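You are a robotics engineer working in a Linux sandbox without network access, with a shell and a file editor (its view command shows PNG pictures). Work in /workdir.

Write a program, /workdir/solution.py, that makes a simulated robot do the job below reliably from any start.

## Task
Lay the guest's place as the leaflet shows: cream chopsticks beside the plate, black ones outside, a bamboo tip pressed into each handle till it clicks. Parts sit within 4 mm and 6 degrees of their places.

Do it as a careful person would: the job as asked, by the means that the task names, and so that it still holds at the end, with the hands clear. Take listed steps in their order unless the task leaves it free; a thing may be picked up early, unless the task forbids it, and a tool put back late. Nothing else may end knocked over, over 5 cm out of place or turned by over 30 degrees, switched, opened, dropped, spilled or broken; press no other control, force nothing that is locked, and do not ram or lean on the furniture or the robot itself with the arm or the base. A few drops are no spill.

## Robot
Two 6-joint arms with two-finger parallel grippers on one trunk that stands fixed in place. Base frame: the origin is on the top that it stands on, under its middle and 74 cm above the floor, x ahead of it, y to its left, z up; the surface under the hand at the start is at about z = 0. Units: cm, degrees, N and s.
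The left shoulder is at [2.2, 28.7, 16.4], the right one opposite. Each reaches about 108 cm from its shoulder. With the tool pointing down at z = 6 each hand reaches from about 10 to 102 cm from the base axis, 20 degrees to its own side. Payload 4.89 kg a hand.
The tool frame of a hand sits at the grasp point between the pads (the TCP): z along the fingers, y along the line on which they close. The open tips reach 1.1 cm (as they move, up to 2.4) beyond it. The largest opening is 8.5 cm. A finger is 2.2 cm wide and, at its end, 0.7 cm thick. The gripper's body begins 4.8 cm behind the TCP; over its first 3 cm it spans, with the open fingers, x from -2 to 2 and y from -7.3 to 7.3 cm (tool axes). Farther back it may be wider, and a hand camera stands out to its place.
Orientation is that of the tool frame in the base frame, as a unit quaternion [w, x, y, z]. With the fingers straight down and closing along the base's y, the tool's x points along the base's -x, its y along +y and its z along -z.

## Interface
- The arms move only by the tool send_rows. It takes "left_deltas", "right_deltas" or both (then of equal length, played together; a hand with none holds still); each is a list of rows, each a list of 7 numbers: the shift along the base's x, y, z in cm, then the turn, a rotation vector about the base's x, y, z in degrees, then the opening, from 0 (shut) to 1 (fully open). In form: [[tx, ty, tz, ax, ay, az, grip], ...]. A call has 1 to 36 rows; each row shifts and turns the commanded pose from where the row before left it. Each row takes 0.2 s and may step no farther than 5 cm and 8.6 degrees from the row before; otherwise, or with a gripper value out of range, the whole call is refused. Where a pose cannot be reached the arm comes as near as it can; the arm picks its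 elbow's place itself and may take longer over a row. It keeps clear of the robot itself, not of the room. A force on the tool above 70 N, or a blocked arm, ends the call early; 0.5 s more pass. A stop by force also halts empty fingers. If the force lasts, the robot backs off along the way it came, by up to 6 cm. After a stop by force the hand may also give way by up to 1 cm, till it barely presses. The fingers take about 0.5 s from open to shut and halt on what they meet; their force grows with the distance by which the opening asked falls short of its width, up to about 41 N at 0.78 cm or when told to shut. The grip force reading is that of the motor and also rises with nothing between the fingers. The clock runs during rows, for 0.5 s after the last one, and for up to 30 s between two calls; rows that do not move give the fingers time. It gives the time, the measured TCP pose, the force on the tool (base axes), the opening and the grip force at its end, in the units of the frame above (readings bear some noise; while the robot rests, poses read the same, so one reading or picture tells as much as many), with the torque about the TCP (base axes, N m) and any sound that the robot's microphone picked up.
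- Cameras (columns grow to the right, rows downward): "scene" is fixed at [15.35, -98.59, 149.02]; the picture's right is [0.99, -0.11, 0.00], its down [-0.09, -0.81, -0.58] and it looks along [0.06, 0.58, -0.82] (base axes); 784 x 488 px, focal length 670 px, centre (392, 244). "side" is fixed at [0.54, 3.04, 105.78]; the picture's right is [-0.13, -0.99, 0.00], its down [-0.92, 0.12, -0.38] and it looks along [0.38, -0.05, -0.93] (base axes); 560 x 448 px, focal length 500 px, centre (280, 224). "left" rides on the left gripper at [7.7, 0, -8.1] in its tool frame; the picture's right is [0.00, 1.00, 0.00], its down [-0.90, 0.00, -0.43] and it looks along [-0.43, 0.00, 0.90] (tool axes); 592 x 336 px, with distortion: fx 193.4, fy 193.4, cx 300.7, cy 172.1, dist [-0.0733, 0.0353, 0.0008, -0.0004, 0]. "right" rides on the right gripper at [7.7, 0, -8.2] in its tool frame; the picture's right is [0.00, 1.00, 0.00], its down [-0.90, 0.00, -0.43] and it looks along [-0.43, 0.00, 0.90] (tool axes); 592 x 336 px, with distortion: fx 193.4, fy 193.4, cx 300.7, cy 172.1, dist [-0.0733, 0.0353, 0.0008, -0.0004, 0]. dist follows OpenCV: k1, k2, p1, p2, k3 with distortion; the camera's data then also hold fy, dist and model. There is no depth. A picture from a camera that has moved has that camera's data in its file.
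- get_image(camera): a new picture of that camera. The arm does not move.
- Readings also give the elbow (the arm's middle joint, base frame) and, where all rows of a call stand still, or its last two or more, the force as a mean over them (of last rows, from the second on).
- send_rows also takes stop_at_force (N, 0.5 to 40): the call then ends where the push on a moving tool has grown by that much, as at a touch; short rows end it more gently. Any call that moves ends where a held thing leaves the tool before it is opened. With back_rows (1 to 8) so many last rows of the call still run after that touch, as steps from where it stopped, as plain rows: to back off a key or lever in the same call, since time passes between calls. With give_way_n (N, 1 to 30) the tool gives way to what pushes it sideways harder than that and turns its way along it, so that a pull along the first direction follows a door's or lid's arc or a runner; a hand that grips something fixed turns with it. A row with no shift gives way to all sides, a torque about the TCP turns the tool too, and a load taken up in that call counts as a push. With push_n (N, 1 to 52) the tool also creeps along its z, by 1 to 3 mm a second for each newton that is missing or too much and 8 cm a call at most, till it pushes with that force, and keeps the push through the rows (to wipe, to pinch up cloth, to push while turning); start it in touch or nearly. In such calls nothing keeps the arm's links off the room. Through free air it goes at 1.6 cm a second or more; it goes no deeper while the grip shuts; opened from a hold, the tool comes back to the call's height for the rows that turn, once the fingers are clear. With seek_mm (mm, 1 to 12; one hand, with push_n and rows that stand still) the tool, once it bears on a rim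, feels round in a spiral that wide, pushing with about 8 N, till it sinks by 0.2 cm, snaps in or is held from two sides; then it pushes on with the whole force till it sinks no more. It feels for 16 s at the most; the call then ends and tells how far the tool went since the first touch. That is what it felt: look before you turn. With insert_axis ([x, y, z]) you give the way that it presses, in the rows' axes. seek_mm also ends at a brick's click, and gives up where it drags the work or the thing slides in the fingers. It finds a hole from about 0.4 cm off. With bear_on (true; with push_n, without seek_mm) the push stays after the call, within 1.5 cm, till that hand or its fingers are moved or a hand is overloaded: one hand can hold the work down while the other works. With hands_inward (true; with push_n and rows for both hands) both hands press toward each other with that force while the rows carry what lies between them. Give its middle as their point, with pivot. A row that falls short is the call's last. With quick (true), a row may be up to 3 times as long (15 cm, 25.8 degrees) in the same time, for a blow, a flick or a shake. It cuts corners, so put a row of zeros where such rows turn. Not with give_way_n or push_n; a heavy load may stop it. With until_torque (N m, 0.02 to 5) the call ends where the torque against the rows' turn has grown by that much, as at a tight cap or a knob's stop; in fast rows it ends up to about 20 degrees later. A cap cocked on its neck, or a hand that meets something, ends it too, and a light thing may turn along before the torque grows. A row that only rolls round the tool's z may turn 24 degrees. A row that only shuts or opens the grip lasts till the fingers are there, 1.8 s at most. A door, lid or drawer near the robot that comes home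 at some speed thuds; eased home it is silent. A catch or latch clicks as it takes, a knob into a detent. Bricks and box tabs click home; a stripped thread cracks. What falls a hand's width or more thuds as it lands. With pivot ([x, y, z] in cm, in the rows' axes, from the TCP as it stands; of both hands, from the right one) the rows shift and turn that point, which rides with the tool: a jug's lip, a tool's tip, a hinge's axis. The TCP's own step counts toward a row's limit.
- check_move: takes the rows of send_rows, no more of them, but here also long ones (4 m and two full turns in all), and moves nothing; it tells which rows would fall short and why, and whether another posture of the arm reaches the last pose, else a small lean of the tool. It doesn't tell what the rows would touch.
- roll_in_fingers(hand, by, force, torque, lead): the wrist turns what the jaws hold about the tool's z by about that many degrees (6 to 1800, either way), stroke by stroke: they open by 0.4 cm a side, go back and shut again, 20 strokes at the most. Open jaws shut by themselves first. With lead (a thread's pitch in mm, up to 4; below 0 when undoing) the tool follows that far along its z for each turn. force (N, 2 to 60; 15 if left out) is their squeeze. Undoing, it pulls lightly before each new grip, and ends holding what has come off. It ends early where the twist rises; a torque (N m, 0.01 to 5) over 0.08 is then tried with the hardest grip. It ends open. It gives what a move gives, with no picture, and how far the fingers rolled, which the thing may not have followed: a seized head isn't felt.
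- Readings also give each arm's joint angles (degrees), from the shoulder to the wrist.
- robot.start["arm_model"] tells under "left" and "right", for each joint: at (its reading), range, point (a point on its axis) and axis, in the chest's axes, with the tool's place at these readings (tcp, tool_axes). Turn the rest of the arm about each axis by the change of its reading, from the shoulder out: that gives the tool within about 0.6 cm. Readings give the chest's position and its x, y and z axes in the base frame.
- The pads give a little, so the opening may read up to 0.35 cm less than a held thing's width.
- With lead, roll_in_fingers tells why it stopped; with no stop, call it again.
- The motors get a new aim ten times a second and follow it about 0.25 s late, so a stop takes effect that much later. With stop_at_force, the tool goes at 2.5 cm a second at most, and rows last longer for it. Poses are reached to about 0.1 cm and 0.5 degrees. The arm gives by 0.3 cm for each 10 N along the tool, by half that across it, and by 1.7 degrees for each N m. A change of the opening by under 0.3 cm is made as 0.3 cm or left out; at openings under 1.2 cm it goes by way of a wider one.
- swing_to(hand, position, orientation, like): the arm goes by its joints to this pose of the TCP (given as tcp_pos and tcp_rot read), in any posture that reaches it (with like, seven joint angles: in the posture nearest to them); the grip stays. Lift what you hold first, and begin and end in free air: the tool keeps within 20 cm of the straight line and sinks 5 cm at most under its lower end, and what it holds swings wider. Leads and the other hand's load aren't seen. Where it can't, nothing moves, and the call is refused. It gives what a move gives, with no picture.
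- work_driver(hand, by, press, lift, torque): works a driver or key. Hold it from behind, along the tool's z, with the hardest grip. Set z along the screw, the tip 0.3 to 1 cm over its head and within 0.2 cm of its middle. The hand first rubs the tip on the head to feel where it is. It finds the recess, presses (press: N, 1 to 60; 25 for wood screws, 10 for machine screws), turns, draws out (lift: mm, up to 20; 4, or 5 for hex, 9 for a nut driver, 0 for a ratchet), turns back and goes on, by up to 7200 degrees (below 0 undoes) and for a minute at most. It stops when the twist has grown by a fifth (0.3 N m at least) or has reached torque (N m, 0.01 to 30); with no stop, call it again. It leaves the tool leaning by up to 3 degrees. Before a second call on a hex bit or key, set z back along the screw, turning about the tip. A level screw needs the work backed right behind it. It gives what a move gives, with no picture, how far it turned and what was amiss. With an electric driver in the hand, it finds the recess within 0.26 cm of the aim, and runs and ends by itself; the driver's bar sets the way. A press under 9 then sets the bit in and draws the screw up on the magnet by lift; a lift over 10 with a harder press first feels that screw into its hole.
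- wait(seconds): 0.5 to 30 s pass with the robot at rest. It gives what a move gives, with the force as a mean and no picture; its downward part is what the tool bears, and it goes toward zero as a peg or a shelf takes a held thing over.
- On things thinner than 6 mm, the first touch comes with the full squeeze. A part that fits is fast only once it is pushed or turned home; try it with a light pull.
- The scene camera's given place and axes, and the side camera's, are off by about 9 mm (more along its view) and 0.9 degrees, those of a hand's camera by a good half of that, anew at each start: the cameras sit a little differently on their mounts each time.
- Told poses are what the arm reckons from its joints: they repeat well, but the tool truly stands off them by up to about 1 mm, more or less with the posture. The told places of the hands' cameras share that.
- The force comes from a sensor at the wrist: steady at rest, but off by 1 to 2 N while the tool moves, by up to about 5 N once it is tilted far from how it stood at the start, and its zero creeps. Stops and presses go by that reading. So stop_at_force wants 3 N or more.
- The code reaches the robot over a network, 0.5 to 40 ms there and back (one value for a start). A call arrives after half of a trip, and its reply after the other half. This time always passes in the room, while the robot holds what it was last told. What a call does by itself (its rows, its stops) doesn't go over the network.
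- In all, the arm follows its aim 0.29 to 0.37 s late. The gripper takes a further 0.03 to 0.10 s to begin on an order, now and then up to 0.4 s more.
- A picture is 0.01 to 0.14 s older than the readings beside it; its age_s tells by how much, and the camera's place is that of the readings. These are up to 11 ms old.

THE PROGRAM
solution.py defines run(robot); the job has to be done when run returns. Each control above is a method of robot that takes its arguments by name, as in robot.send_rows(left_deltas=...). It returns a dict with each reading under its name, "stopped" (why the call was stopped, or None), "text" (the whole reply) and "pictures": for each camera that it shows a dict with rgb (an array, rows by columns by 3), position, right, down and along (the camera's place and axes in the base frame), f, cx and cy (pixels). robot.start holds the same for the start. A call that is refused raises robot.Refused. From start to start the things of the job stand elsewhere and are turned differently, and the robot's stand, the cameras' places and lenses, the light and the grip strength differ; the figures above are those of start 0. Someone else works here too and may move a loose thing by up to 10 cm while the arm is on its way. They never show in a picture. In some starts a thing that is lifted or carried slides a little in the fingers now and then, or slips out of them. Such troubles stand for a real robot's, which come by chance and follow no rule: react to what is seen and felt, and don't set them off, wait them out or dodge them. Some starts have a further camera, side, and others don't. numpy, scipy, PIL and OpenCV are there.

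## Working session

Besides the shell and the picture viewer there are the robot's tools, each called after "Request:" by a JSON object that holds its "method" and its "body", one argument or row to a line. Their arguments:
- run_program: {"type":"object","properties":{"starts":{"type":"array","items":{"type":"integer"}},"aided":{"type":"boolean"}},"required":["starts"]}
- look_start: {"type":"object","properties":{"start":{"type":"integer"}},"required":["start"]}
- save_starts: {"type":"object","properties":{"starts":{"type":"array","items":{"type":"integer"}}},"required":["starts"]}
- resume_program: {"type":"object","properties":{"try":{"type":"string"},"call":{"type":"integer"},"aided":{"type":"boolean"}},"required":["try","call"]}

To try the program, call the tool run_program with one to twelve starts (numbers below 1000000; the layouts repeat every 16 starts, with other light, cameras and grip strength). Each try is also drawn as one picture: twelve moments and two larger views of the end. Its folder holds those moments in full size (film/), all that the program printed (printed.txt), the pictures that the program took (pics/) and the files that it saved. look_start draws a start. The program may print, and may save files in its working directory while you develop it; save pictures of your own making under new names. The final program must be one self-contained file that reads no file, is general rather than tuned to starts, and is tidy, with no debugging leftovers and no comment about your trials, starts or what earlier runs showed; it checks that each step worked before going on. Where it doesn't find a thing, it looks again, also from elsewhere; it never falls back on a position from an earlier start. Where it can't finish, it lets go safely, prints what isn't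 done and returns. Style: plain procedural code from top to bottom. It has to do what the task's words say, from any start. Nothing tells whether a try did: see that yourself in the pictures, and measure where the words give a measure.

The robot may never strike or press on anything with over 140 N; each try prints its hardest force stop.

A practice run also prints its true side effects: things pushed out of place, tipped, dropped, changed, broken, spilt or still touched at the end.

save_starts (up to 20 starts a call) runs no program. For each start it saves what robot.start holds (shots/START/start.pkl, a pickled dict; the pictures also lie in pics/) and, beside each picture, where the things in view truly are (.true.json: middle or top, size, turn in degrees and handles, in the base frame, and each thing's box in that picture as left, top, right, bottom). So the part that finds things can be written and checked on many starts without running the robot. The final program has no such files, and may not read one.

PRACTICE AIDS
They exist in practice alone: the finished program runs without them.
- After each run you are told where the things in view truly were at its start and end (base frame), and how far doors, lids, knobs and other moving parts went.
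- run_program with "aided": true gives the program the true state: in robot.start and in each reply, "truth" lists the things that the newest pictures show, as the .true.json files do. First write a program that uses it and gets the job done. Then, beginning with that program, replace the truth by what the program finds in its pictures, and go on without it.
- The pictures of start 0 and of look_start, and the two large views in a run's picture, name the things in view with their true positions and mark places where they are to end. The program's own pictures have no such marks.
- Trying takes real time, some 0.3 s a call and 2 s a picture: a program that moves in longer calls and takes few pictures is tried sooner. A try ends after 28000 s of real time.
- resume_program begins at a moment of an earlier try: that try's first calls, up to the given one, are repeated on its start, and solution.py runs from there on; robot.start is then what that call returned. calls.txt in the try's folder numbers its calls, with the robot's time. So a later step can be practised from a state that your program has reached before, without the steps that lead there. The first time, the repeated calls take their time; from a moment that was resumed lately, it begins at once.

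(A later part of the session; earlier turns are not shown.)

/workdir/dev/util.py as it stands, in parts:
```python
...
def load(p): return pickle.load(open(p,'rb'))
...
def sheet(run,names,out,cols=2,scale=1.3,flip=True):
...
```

```bash
cd /workdir; cat dev/dbg.py; echo ------; cat dev/e6.py; echo ------; cat dev/x_board0.py; echo -----; cat dev/ba.py; echo ------; cat dev/t3.py
```

```text
# ======== debugging wrappers (development only)
import pickle, sys
_look, _send = look, send
_N = [0]
def look(job, hand, *a, **k):
    v = _look(job, hand, *a, **k)
    f = sys._getframe(1); names = []
    while f and len(names) < 3:
        if not f.f_code.co_name.startswith('<'): names.append(f.f_code.co_name)
        f = f.f_back
    d = dict(vars(v)); d = {a: b for a, b in d.items() if a in ('hand', 'told_at', 'told_axes', 'focal', 'centre', 'dist', 'jaws', 'at', 'axes')}
    d['rgb'] = v.rgb.astype(np.uint8); d['truth'] = job.reply.get('truth'); d['aim'] = job.aim[hand]; d['by'] = names
    d['board'] = dict(getattr(job, 'board', {})); d['mount'] = dict(job.mount); d['t'] = job.reply.get('t')
    pickle.dump(d, open(f'v{_N[0]:03d}.pkl', 'wb')); print(f'  [v{_N[0]:03d} {hand} {names}]'); _N[0] += 1
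    return v
def send(job, hand, rows, **o):
    s = _send(job, hand, rows, **o)
    extra = [l for l in job.reply['text'].split('\n') if not l.startswith(('t:', 'left_', 'right_', 'chest', 'left joints', 'right joints', 'truth'))]
    if extra: print('  >>', job.reply['t'], hand, ' | '.join(extra)[:260])
    return s
def show(job, hand, tag=''):
    r = job.reply
    print(tag, hand, 't', r['t'], np.round(measured_pose(job, hand), 2), 'F', r[hand + '_ft_force'], 'T', r[hand + '_torque'], 'w', r[hand + '_width'], r[hand + '_gripper_force'])
np.set_printoptions(precision=2, suppress=True, linewidth=170)
------

def new_job(robot):
    job = SimpleNamespace(robot=robot, reply=robot.start, aim={}, grip={}, mount={}, board={})
    for h in HANDS:
        job.aim[h] = measured_pose(job, h); job.grip[h] = float(reading(job, h, 'width')) / JAWS
        job.grip[h] = min(1, job.grip[h]) if job.grip[h] > 0.12 else 0.0
    job.mount = {'right': np.array([-0.135, -0.199, 0.11, 0.136, 0.102, -0.222]), 'left': np.array([-0.233, 0.136, -0.04, 0.537, -0.316, -0.257])}
    job.board = {'right': np.array([30.253, 3.545, 1, -86.072, 0]), 'left': np.array([30.25, 3.427, 1, -85.825, 0])}
    return job
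def truth(job, name):
    return [t for t in job.robot.get_image(camera='side')['truth'] if name in t['name']]
def run(robot):
    job = new_job(robot)
    T = robot.start['truth']
    go(job, 'left', [38, 35, 33, 0, 0, 0]); go(job, 'right', [38, -30, 30, 0, 0, 0])
    h = 'left'
    set_jaws(job, h, 3.6)
    c = np.array([26.2, 43.2, 1.7])
    g = pinch_pose(c + 3.2 * heading(-93), 0.65, -93, 35)
    print(reachable(job, h, moved(g, [8, -2, 9]), moved(g, [0, 0, 3.5]), g))
    go(job, h, moved(g, [8, -2, 9])); go(job, h, moved(g, [0, 0, 3.5])); look(job, h)
    go(job, h, g, step=1); show(job, h, 'pre')
    set_jaws(job, h, 0); show(job, h, 'grip')
    shift(job, h, [0, 0, 3.5], step=1); look(job, h); shift(job, h, [8, 0, 4], step=2)
    b = job.board[h]
    p = pinch_pose(to_base(b, [REST_SPOT[0] + 3.2, REST_SPOT[1], 1.2]), 0.65, b[3], 35)
    go(job, h, moved(p, [0, 0, 7]), step=2); go(job, h, moved(p, [0, 0, 0.8]), step=1); look(job, h)
    print(lower(job, h, 1.3)); show(job, h, 'down'); print(p)
    set_jaws(job, h, 3.6); look(job, h); shift(job, h, [0, 0, 6], step=2); look(job, h)
    print(truth(job, 'rest'))
    go(job, h, [36, 35, 25, 0, 0, 0])
    h = 'right'; b = job.board[h]
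    set_jaws(job, h, 2.6)
    for k, t in enumerate([t for t in T if 'handle' in t['name'] and 'chop' in t['name']]):
        c = np.array(t['centre']); g = pinch_pose(c, 0.7, 3, 8)
        go(job, h, moved(g, [0, 0, 5])); look(job, h); go(job, h, g, step=1); show(job, h, 'pre')
        set_jaws(job, h, 0); show(job, h, 'grip')
        shift(job, h, [0, 0, 4], step=1)
        p = pinch_pose(to_base(b, [LANES[k], -2.25, 1.0]), 0.7, b[3] + 90, 4)
        go(job, h, moved(p, [0, 0, 4]), step=2); go(job, h, moved(p, [0, 0, 0.8]), step=1); look(job, h)
        print(lower(job, h, 1.3)); show(job, h, 'down'); print(p)
        set_jaws(job, h, 1.9); shift(job, h, [0, 0, 5], step=2); set_jaws(job, h, 2.6)
    go(job, h, camera_pose(to_base(b, [8.2, 0, 15]), b[3] + 90)); set_jaws(job, h, 8.5); look(job, h)
    print(truth(job, 'chopstick handle'))
------


def board_lines():
    points, tangents = [], []
    for (u, v), radius, count in ((PLATE_SPOT, PLATE_RING, 60), (CUP_SPOT, CUP_RING, 30)):
        for angle in np.arange(count) * 360 / count:
            points.append(heading(angle) * radius + [u, v, 0]); tangents.append(heading(angle + 90))
    for (u, v), (a, b), z, along, across in ((REST_SPOT, FRAME_HALF, FRAME_TOP, 14, 3), ((0, 0), BORDER_HALF, 0, 24, 20)):
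        for side in (-1, 1):
            for t in np.linspace(-1, 1, along + 2)[1:-1]:
                points.append([u + a * t, v + side * b, z]); tangents.append([1, 0, 0])
            for t in np.linspace(-1, 1, across + 2)[1:-1]:
                points.append([u + side * a, v + b * t, z]); tangents.append([0, 1, 0])
    return np.array(points, float), np.array(tangents, float)
-----
from util import *
from scipy.spatial.transform import Rotation as Rot
from scipy.optimize import least_squares
from scipy import ndimage as ndi
def corr(pic,m):
    A=rays(pic); q=dict(pic)
    q['position']=np.array(pic['position'])+m[:3]@A
    q['right'],q['down'],q['along']=Rot.from_rotvec(m[3:6],degrees=True).as_matrix()@A
    return q
names='pu pv pr cu cv cr fu fv fa fb fz ba bb dv d0 d1 d2 d3 dl'.split()
g0=np.array([-8,-4.5,7.35,-8,8.5,3.1,8.2,5.85,6.55,1.42,0.3,16.6,13.6,-10.6,3.7,6.3,10.1,12.7,0.6])
def model(g):
    pu,pv,pr,cu,cv,cr,fu,fv,fa,fb,fz,ba,bb,dv,d0,d1,d2,d3,dl=g
    P=[];N=[]
    for (u,v,r,n) in ((pu,pv,pr,60),(cu,cv,cr,30)):
        t=np.arange(n)*2*np.pi/n; d=np.stack([np.cos(t),np.sin(t),0*t],1)
        P.append(d*r+[u,v,0]);N.append(d)
    for (u,v,a,b,z,na,nb) in ((fu,fv,fa,fb,fz,14,3),(0,0,ba,bb,0,24,20)):
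        for s in (-1,1):
            t=np.linspace(-1,1,na+2)[1:-1]; P.append(np.stack([u+a*t,0*t+v+s*b,0*t+z],1)); N.append(np.tile([0,1,0],(na,1)))
            t=np.linspace(-1,1,nb+2)[1:-1]; P.append(np.stack([0*t+u+s*a,v+b*t,0*t+z],1)); N.append(np.tile([1,0,0],(nb,1)))
    for d in (d0,d1,d2,d3):
        P.append([[d,dv,0]]);N.append([[0,1,0]])
        P.append([[d,dv,0]]);N.append([[1,0,0]])
    return np.vstack(P),np.vstack(N).astype(float)
def place(b,P,N):
    R=Rot.from_euler('z',b[3],degrees=True).as_matrix(); return P@R.T+b[:3],N@R.T
def measure(pic,P,N,rng):
    im=pic['rgb'].astype(np.float32); ch=im[...,1]-im[...,2]
    T=np.cross(N,[0,0,1])
    u0=project(pic,P); t=project(pic,P+0.05*T)-u0; t/=np.linalg.norm(t,axis=1)[:,None]; n=np.stack([-t[:,1],t[:,0]],1)
    sc=np.abs(((project(pic,P+0.05*N)-u0)*n).sum(1))/0.05
    s=np.arange(-rng-8,rng+8.01,0.25)
    prof=0
    for k in (-1.5,-.75,0,.75,1.5):
        q=u0[:,None]+s[None,:,None]*n[:,None]+k*t[:,None]
        prof=prof+ndi.map_coordinates(ch,[q[...,1],q[...,0]],order=1,mode='nearest')/5
    resp=np.zeros_like(prof)
    for i in range(len(P)):
        w=0.2 if i<len(P)-8 or (len(P)-i)%2==0 else 0.8
        sg=max(1.2,0.6*w*sc[i])*4
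        resp[i]=-ndi.gaussian_filter1d(prof[i],sg,order=2)*sg*sg
    resp=resp[:,31:-31]; s=s[31:-31]
    j=resp[:,1:-1].argmax(1)+1; i=np.arange(len(P))
    a,b,c=resp[i,j-1],resp[i,j],resp[i,j+1]
    off=s[j]+0.25*0.5*(a-c)/(a-2*b+c-1e-9)
    depth=(P-pic['position'])@np.array(pic['along'])
    ok=(b>2.5)&(b>=a)&(b>=c)&(u0[:,0]>8)&(u0[:,0]<584)&(u0[:,1]>8)&(u0[:,1]<328)&(depth>5)
    ok&=~((u0[:,1]>205)&(np.abs(u0[:,0]-300)>60))
    return u0+off[:,None]*n,n,ok
if __name__=='__main__':
  for h in ('right','left'):
    pics=[load(f'../runs/005_start0/cal_{h}{k}.pkl') for k in range(10)]
    x=np.r_[30.2,3.4,1.0,-86,np.zeros(6),g0]
    for it,rng in enumerate((6,4,2,1.5,1.5)):
        P,N=place(x[:4],*model(x[10:]))
        obs=[measure(corr(p,x[4:10]),P,N,rng) for p in pics]
        def res(y,split=False):
            P,N=place(y[:4],*model(y[10:]))
            r=[((project(corr(p,y[4:10]),P[ok])-u[ok])*n[ok]).sum(1) for p,(u,n,ok) in zip(pics,obs)]
            if split: return r
            return np.concatenate(r+[(y[10:]-g0)*(30 if it<2 else .01),[(y[2]-1)*.1]])
        x=least_squares(res,x,loss='soft_l1',f_scale=0.2).x
    print(h,np.round(x[:10],3)); print(dict(zip(names,np.round(x[10:],3).tolist())))
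    print([(len(r),round(float(np.median(np.abs(r))),3)) for r in res(x,True)])
------
from ba import *
np.set_printoptions(precision=3,suppress=True,linewidth=150)
g=np.array([-7.76,-4.79,7.3,-7.76,8.18,3.01,8.2,5.47,6.415,1.337,0.285,16.36,13.385,-10.77,3.7,6.3,10.1,12.7,.6])
P0,N0=model(g)
def fit(pics,x,free):
    x=x.copy()
    for rng in (5,2,1.5):
        P,N=place(x[:4],P0,N0)
        obs=[measure(corr(p,x[4:10]),P,N,rng) for p in pics]
        def res(z):
            y=x.copy(); y[free]=z
            P,N=place(y[:4],P0,N0)
            return np.concatenate([((project(corr(p,y[4:10]),P[ok])-u[ok])*n[ok]).sum(1) for p,(u,n,ok) in zip(pics,obs)])
        x[free]=least_squares(res,x[free],loss='soft_l1',f_scale=0.2).x
    return x
for h in ('right','left'):
    pics=[load(f'../runs/005_start0/cal_{h}{k}.pkl') for k in range(10)]
    x0=np.r_[30.2,3.4,1.0,-86,np.zeros(6)]
    x=fit(pics,x0,list(range(10))); print(h,'all',x)
    fr=[0,1,3,4,5,6,7,8,9]
    x=fit(pics,x0,fr); print(h,'z=1',x)
    for sub in ([2,7,9],[2,6,4],[1,6,8,4],[2,5,8],[3,5,0],[3,5,0,9]): print(sub,fit([pics[i] for i in sub],x0,fr))
    for p in pics: print('   ',fit([p],x,[0,1,2,3])[:4]-x[:4])
```

View /workdir/start0/pics/000_scene.png

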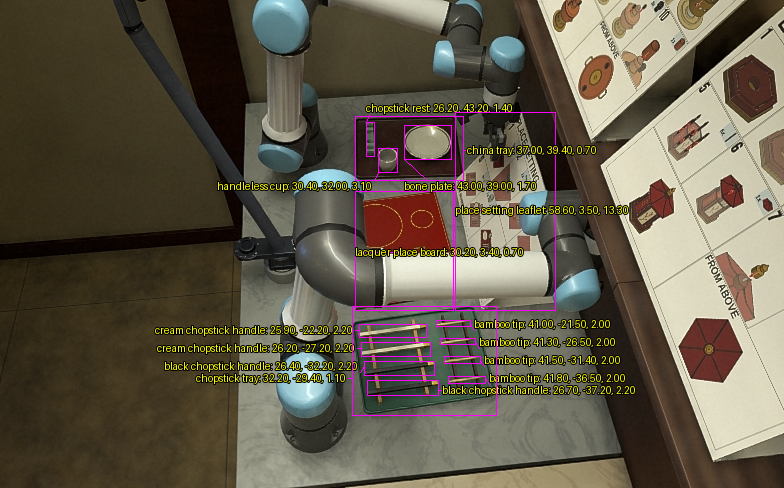

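```bash
cd /workdir; ls view runs/004_start0 runs/003_start0 runs/008_start0 | head -150; cat dev/util.py; cat dev/kin.py
```

```text
runs/003_start0:
calls.txt
film
film.png
leaf0.pkl
leaf1.pkl
leaf2.pkl
leaf3.pkl
leaf4.pkl
leaf5.pkl
leaf6.pkl
leaf7.pkl
leaf8.pkl
pics
printed.txt
solution.py

runs/004_start0:
board_side.pkl
board_top.pkl
calls.txt
china_top.pkl
dash_side.pkl
dash_top.pkl
film
film.png
frame_top.pkl
handles_top.pkl
pics
plate_side.pkl
plate_top.pkl
printed.txt
rest_side.pkl
rest_top.pkl
solution.py
tips_top.pkl
tray_obl.pkl
tray_side.pkl
tray_side2.pkl
tray_top.pkl

runs/008_start0:
calls.txt
film
film.png
pics
printed.txt
solution.py
v000.pkl
v001.pkl
v002.pkl
v003.pkl
v004.pkl
v005.pkl
v006.pkl
v007.pkl
v008.pkl
v009.pkl
v010.pkl
v011.pkl
v012.pkl
v013.pkl

view:
a.png
b.png
c.png
l1.png
l2.png
scene_0.png
scene_1.png
scene_2.png
scene_3.png
side_0.png
side_1.png
side_2.png
side_3.png
import numpy as np, cv2, pickle, glob, json
def load(p): return pickle.load(open(p,'rb'))
def rays(pic):
    return np.array([pic['right'],pic['down'],pic['along']],float)
def project(pic,P):
    P=np.asarray(P,float); c=(P-np.array(pic['position']))@rays(pic).T
    x=c[...,0]/c[...,2]; y=c[...,1]/c[...,2]
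    if 'dist' in pic:
        k1,k2,p1,p2,k3=pic['dist']; r2=x*x+y*y; g=1+k1*r2+k2*r2**2+k3*r2**3
        x,y=x*g+2*p1*x*y+p2*(r2+2*x*x), y*g+p1*(r2+2*y*y)+2*p2*x*y
    return np.stack([pic['cx']+pic['f']*x,pic['cy']+pic.get('fy',pic['f'])*y],-1)
def rect(pic,o,eu,ev,w,h,res):
    u,v=np.meshgrid(np.arange(int(w*res))/res,np.arange(int(h*res))/res)
    P=np.array(o)+u[...,None]*np.array(eu)+v[...,None]*np.array(ev)
    uv=project(pic,P).astype(np.float32)
    return cv2.remap(pic['rgb'],uv[...,0],uv[...,1],cv2.INTER_CUBIC)
def save(n,im): cv2.imwrite(f'/workdir/view/{n}.png',np.ascontiguousarray(im[...,::-1]) if im.ndim==3 else im)
def sheet(run,names,out,cols=2,scale=1.3,flip=True):
    ims=[]
    for n in names:
        im=load(f'/workdir/runs/{run}/{n}.pkl')['rgb']
        if flip: im=im[::-1,::-1]
        im=cv2.resize(np.ascontiguousarray(im),None,fx=scale,fy=scale,interpolation=cv2.INTER_CUBIC)
        cv2.putText(im,n,(5,15),0,0.5,(0,255,255),1); ims.append(im)
    while len(ims)%cols: ims.append(ims[0]*0)
    save(out,np.vstack([np.hstack(ims[i:i+cols]) for i in range(0,len(ims),cols)]))
import numpy as np
from scipy.spatial.transform import Rotation as Rot
DOWN = np.array([[-1., 0, 0], [0, 1, 0], [0, 0, -1]])
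def rz(a): c,s=np.cos(np.radians(a)),np.sin(np.radians(a)); return np.array([[c,-s,0],[s,c,0],[0,0,1]])
def ry(a): c,s=np.cos(np.radians(a)),np.sin(np.radians(a)); return np.array([[c,0,s],[0,1,0],[-s,0,c]])
def rx(a): c,s=np.cos(np.radians(a)),np.sin(np.radians(a)); return np.array([[1,0,0],[0,c,-s],[0,s,c]])
def ori(yaw,tilt=0,lean=0): return rz(yaw)@ry(tilt)@rx(lean)@DOWN
def ik(h,p,R,flip=1):
    """mirror the left arm onto the right one; returns joints & capsules"""
    M=np.diag([1,-1,1]) if h=='left' else np.eye(3)
    p=M@np.array(p,float); X,Z=M@R[:,0],M@R[:,2]; Y=M@R[:,1]
    b=np.array([6,-42,16.4]); w3=p-24.2*Z; d=w3-b; r=np.hypot(d[0],d[1])
    if r<13.4: return None
    q1=np.arctan2(d[1],d[0])-np.arcsin(13.4/r)
    e=np.array([np.cos(q1),np.sin(q1),0]); n=np.array([-e[1],e[0],0]); k=np.array([0,0,1.])
    a=np.cross(Z,n); a=flip*a/np.linalg.norm(a)
    w2=w3-10*a; w1=w2-12.7*n
    u,v=(w1-b)@e,(w1-b)[2]; L=np.hypot(u,v)
    c=(L*L-42.5**2-39.2**2)/(2*42.5*39.2)
    if abs(c)>1: return None
    q3=np.arccos(c); q2=np.arctan2(u,v)-np.arctan2(39.2*np.sin(q3),42.5+39.2*np.cos(q3))
    sh=b+13.8*n; el=sh+42.5*(np.sin(q2)*e+np.cos(q2)*k); ef=el-13.1*n
    pitch=np.degrees(np.arctan2(a@e,a[2]))
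    q4=(np.degrees(q2+q3)+90-pitch+66)%360-66
    q5=flip*np.degrees(np.arccos(np.clip(Z@n,-1,1)))
    q6=np.degrees(np.arctan2(np.cross(-a,X)@Z,-a@X))
    cam=p+7.7*X-8.1*Z
    caps={'base':(b-16.4*k,b+2*k,6.3),'sh':(b+3.8*n,b+15.8*n,6),'ua':(sh,el,5),'el':(ef+2*n,ef+14*n,5.5),'fa':(ef,w1,3.8),
      'w1':(w1-2*n,w1+12*n,4),'w2':(w2-a,w3+a,4),'w3':(w3-2*Z,w3+8*Z,4),'gr':(w3+8*Z,p-8.5*Z,4),
      'fi':(p-6*Z-4*Y,p-6*Z+4*Y,2.5),'tip':(p-5*Z,p+1*Z,1.6),'cam':(cam-1.5*Z-1*Y,cam-1.5*Z+1*Y,2.5)}
    caps={k_:(M@a_,M@b_,r_) for k_,(a_,b_,r_) in caps.items()}
    return np.array([np.degrees(q1),np.degrees(q2),np.degrees(q3),q4,q5,q6]),caps
T=np.linspace(0,1,15)[:,None]
def dist(c1,c2):
    P=c1[0]+T*(c1[1]-c1[0]); d=c2[1]-c2[0]; t=np.clip((P-c2[0])@d/(d@d),0,1)
    return np.linalg.norm(P-c2[0]-t[:,None]*d,axis=1).min()-c1[2]-c2[2]
def selfgap(c):
    return min((dist(c[a],c[b]),a,b) for a in ('w1','w2','w3','gr','fi','tip','cam') for b in ('base','sh','ua','fa') if (a,b) not in (('w1','fa'),('w2','fa')))
def gap(c,d): return min((dist(c[a],d[b]),a,b) for a in c for b in d)
if __name__=='__main__':
    np.set_printoptions(precision=1,suppress=True)
    print(ik('left',[54.28,14.41,26.26],ori(0))[0],[15.8, 7.6, 94.3, 101.9, 90.0, 15.9])
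    print(ik('right',[37.99,-32.78,7.73],ori(90,-45))[0],[-37.9, -6.8, 143.6, 104.6, 56.1, -137.9])
    print(ik('left',[26.95, 42.94, 6.41],ori(180,-10))[0],[-34.5, -30.4, 153.4, 114.8, 95.5, 145.9])
    import re
    for l in open('../runs/006_start12/printed.txt').readlines()[1:]:
        x,y,h,yaw,tilt=l.split()[:5]
        if h=='left' and float(x)>23:
            r=ik(h,[float(x),float(y),3.5],ori(float(yaw),float(tilt)))
            print(x,y,yaw,tilt,re.findall(r'row \d: .*? cm',l), r and (r[0][2].round(),selfgap(r[1])))
```

```bash
cd /workdir; python3 -c "
import json,glob
for s in range(16):
    T={}
    for f in glob.glob(f'shots/{s}/pics/*.true.json')+glob.glob(f'shots/{s}/*.true.json'):
        d=json.load(open(f))
        d=d if isinstance(d,list) else d.get('things',d)
        for t in d:
            T[(t['name'],tuple(t['centre']))]=t
    print(s,' | '.join(f\"{t['name'].split()[-1] if 'handle' not in t['name'] or 'cup' in t['name'] else t['name'][:2]} {t['centre'][0]:.0f},{t['centre'][1]:.0f},{t.get('yaw',t.get('turn',0)):.0f}\" for t in sorted(T.values(),key=lambda t:t['name']) if 'tip' not in t['name']))
print(list(T.values())[0])
"
```

```text
0 bl 26,-32,-87 | bl 27,-37,-87 | plate 43,39,-93 | tray 37,39,-93 | rest 26,43,-93 | tray 32,-29,-87 | cr 26,-22,-87 | cr 26,-27,-87 | cup 30,32,-93 | board 30,3,-86 | leaflet 59,4,-90
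1 bl 30,-35,-88 | bl 30,-40,-88 | plate 45,34,-97 | tray 39,35,-97 | rest 28,39,-97 | tray 36,-32,-88 | cr 30,-25,-88 | cr 30,-30,-88 | cup 32,28,-97 | board 30,-0,-13 | leaflet 64,-3,-89
2 bl 31,-25,-91 | bl 30,-30,-91 | plate 42,42,-88 | tray 36,42,-88 | rest 25,45,-88 | tray 37,-23,-91 | cr 31,-15,-91 | cr 31,-20,-91 | cup 31,34,-88 | board 38,10,-90 | leaflet 65,11,-93
3 bl 25,-32,-90 | bl 25,-37,-90 | plate 41,39,-84 | tray 35,38,-84 | rest 24,40,-84 | tray 31,-29,-90 | cr 25,-22,-90 | cr 25,-27,-90 | cup 30,30,-84 | board 32,4,-91 | leaflet 61,-0,-89
4 bl 26,-30,-92 | bl 26,-35,-92 | plate 41,39,-91 | rest 24,42,-91 | tray 32,-28,-92 | cr 26,-20,-92 | cr 26,-25,-92 | cup 28,31,-91 | board 31,4,-92 | leaflet 61,-1,-90
5 bl 27,-31,-90 | bl 27,-36,-90 | plate 38,35,-87 | tray 32,35,-87 | rest 20,37,-87 | tray 33,-28,-90 | cr 27,-21,-90 | cr 27,-26,-90 | cup 26,26,-87 | board 33,2,-91 | leaflet 61,2,-90
6 bl 32,-32,-90 | bl 32,-37,-90 | plate 43,39,-88 | rest 26,42,-88 | tray 38,-29,-90 | cr 32,-22,-90 | cr 32,-27,-90 | cup 31,31,-88 | board 37,3,-94 | leaflet 64,4,-90
7 bl 31,-26,-87 | bl 31,-31,-87 | plate 43,42,-94 | tray 37,42,-94 | rest 26,46,-94 | tray 36,-23,-87 | cr 30,-16,-87 | cr 30,-21,-87 | cup 30,35,-94 | board 31,9,169 | leaflet 66,11,-94
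8 bl 26,-32,-93 | bl 26,-37,-93 | plate 41,40,-90 | tray 35,40,-90 | rest 24,43,-90 | tray 32,-29,-93 | cr 27,-22,-93 | cr 27,-27,-93 | cup 29,32,-90 | board 33,4,-88 | leaflet 60,2,-92
9 bl 24,-26,-93 | bl 24,-31,-93 | plate 40,44,-96 | tray 34,44,-96 | rest 24,48,-96 | tray 31,-24,-93 | cr 25,-16,-93 | cr 25,-21,-93 | cup 27,37,-96 | board 33,8,-90 | leaflet 59,3,-87
10 bl 32,-36,-90 | bl 32,-41,-90 | plate 42,32,-91 | tray 36,32,-91 | rest 25,35,-91 | tray 38,-34,-90 | cr 32,-26,-90 | cr 32,-31,-90 | cup 29,24,-91 | board 35,-2,-95 | leaflet 66,1,-89
11 bl 27,-31,-90 | bl 27,-36,-90 | plate 41,40,-83 | tray 35,39,-83 | rest 24,41,-83 | tray 33,-28,-90 | cr 27,-21,-90 | cr 27,-26,-90 | cup 30,31,-83 | board 32,3,-89 | leaflet 61,-0,-91
12 bl 25,-32,-88 | bl 25,-37,-88 | plate 37,40,-91 | rest 20,44,-91 | cr 24,-22,-88 | cr 25,-27,-88 | cup 24,33,-91 | board 32,3,-90 | leaflet 59,-2,-87
13 bl 27,-31,-90 | bl 27,-36,-90 | plate 37,36,-89 | tray 31,36,-89 | rest 20,39,-89 | tray 33,-28,-90 | cr 27,-21,-90 | cr 27,-26,-90 | cup 25,28,-89 | board 33,4,-90 | leaflet 60,4,-90
14 bl 32,-36,-90 | bl 32,-41,-90 | plate 43,34,-88 | tray 37,34,-88 | rest 26,36,-88 | tray 38,-34,-90 | cr 32,-26,-90 | cr 32,-31,-90 | cup 31,26,-88 | board 30,-1,86 | leaflet 66,-1,-90
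15 bl 25,-32,-86 | bl 26,-37,-86 | plate 40,38,-96 | tray 34,39,-96 | rest 23,43,-96 | tray 31,-29,-86 | cr 24,-22,-86 | cr 25,-27,-86 | cup 27,32,-96 | board 33,4,-88 | leaflet 61,-0,-90
{'name': 'lacquer place board', 'centre': [32.9, 4.4, 0.7], 'size': [34.0, 28.0, 1.4], 'yaw': -88.0, 'tilt': 0, 'foot_top_z': [0.0, 1.4], 'box': [43, -132, 354, 86]}
```

```bash
cd /workdir/dev; python3 -c "
from util import *
sheet('004_start0',['board_top','tray_top','china_top','rest_top','tips_top','handles_top'],'a',2,1.5)
sheet('004_start0',['rest_side','plate_side','plate_top','tray_side','tray_side2','frame_top'],'b',2,1.5)
"
```

```text
(no output)
```

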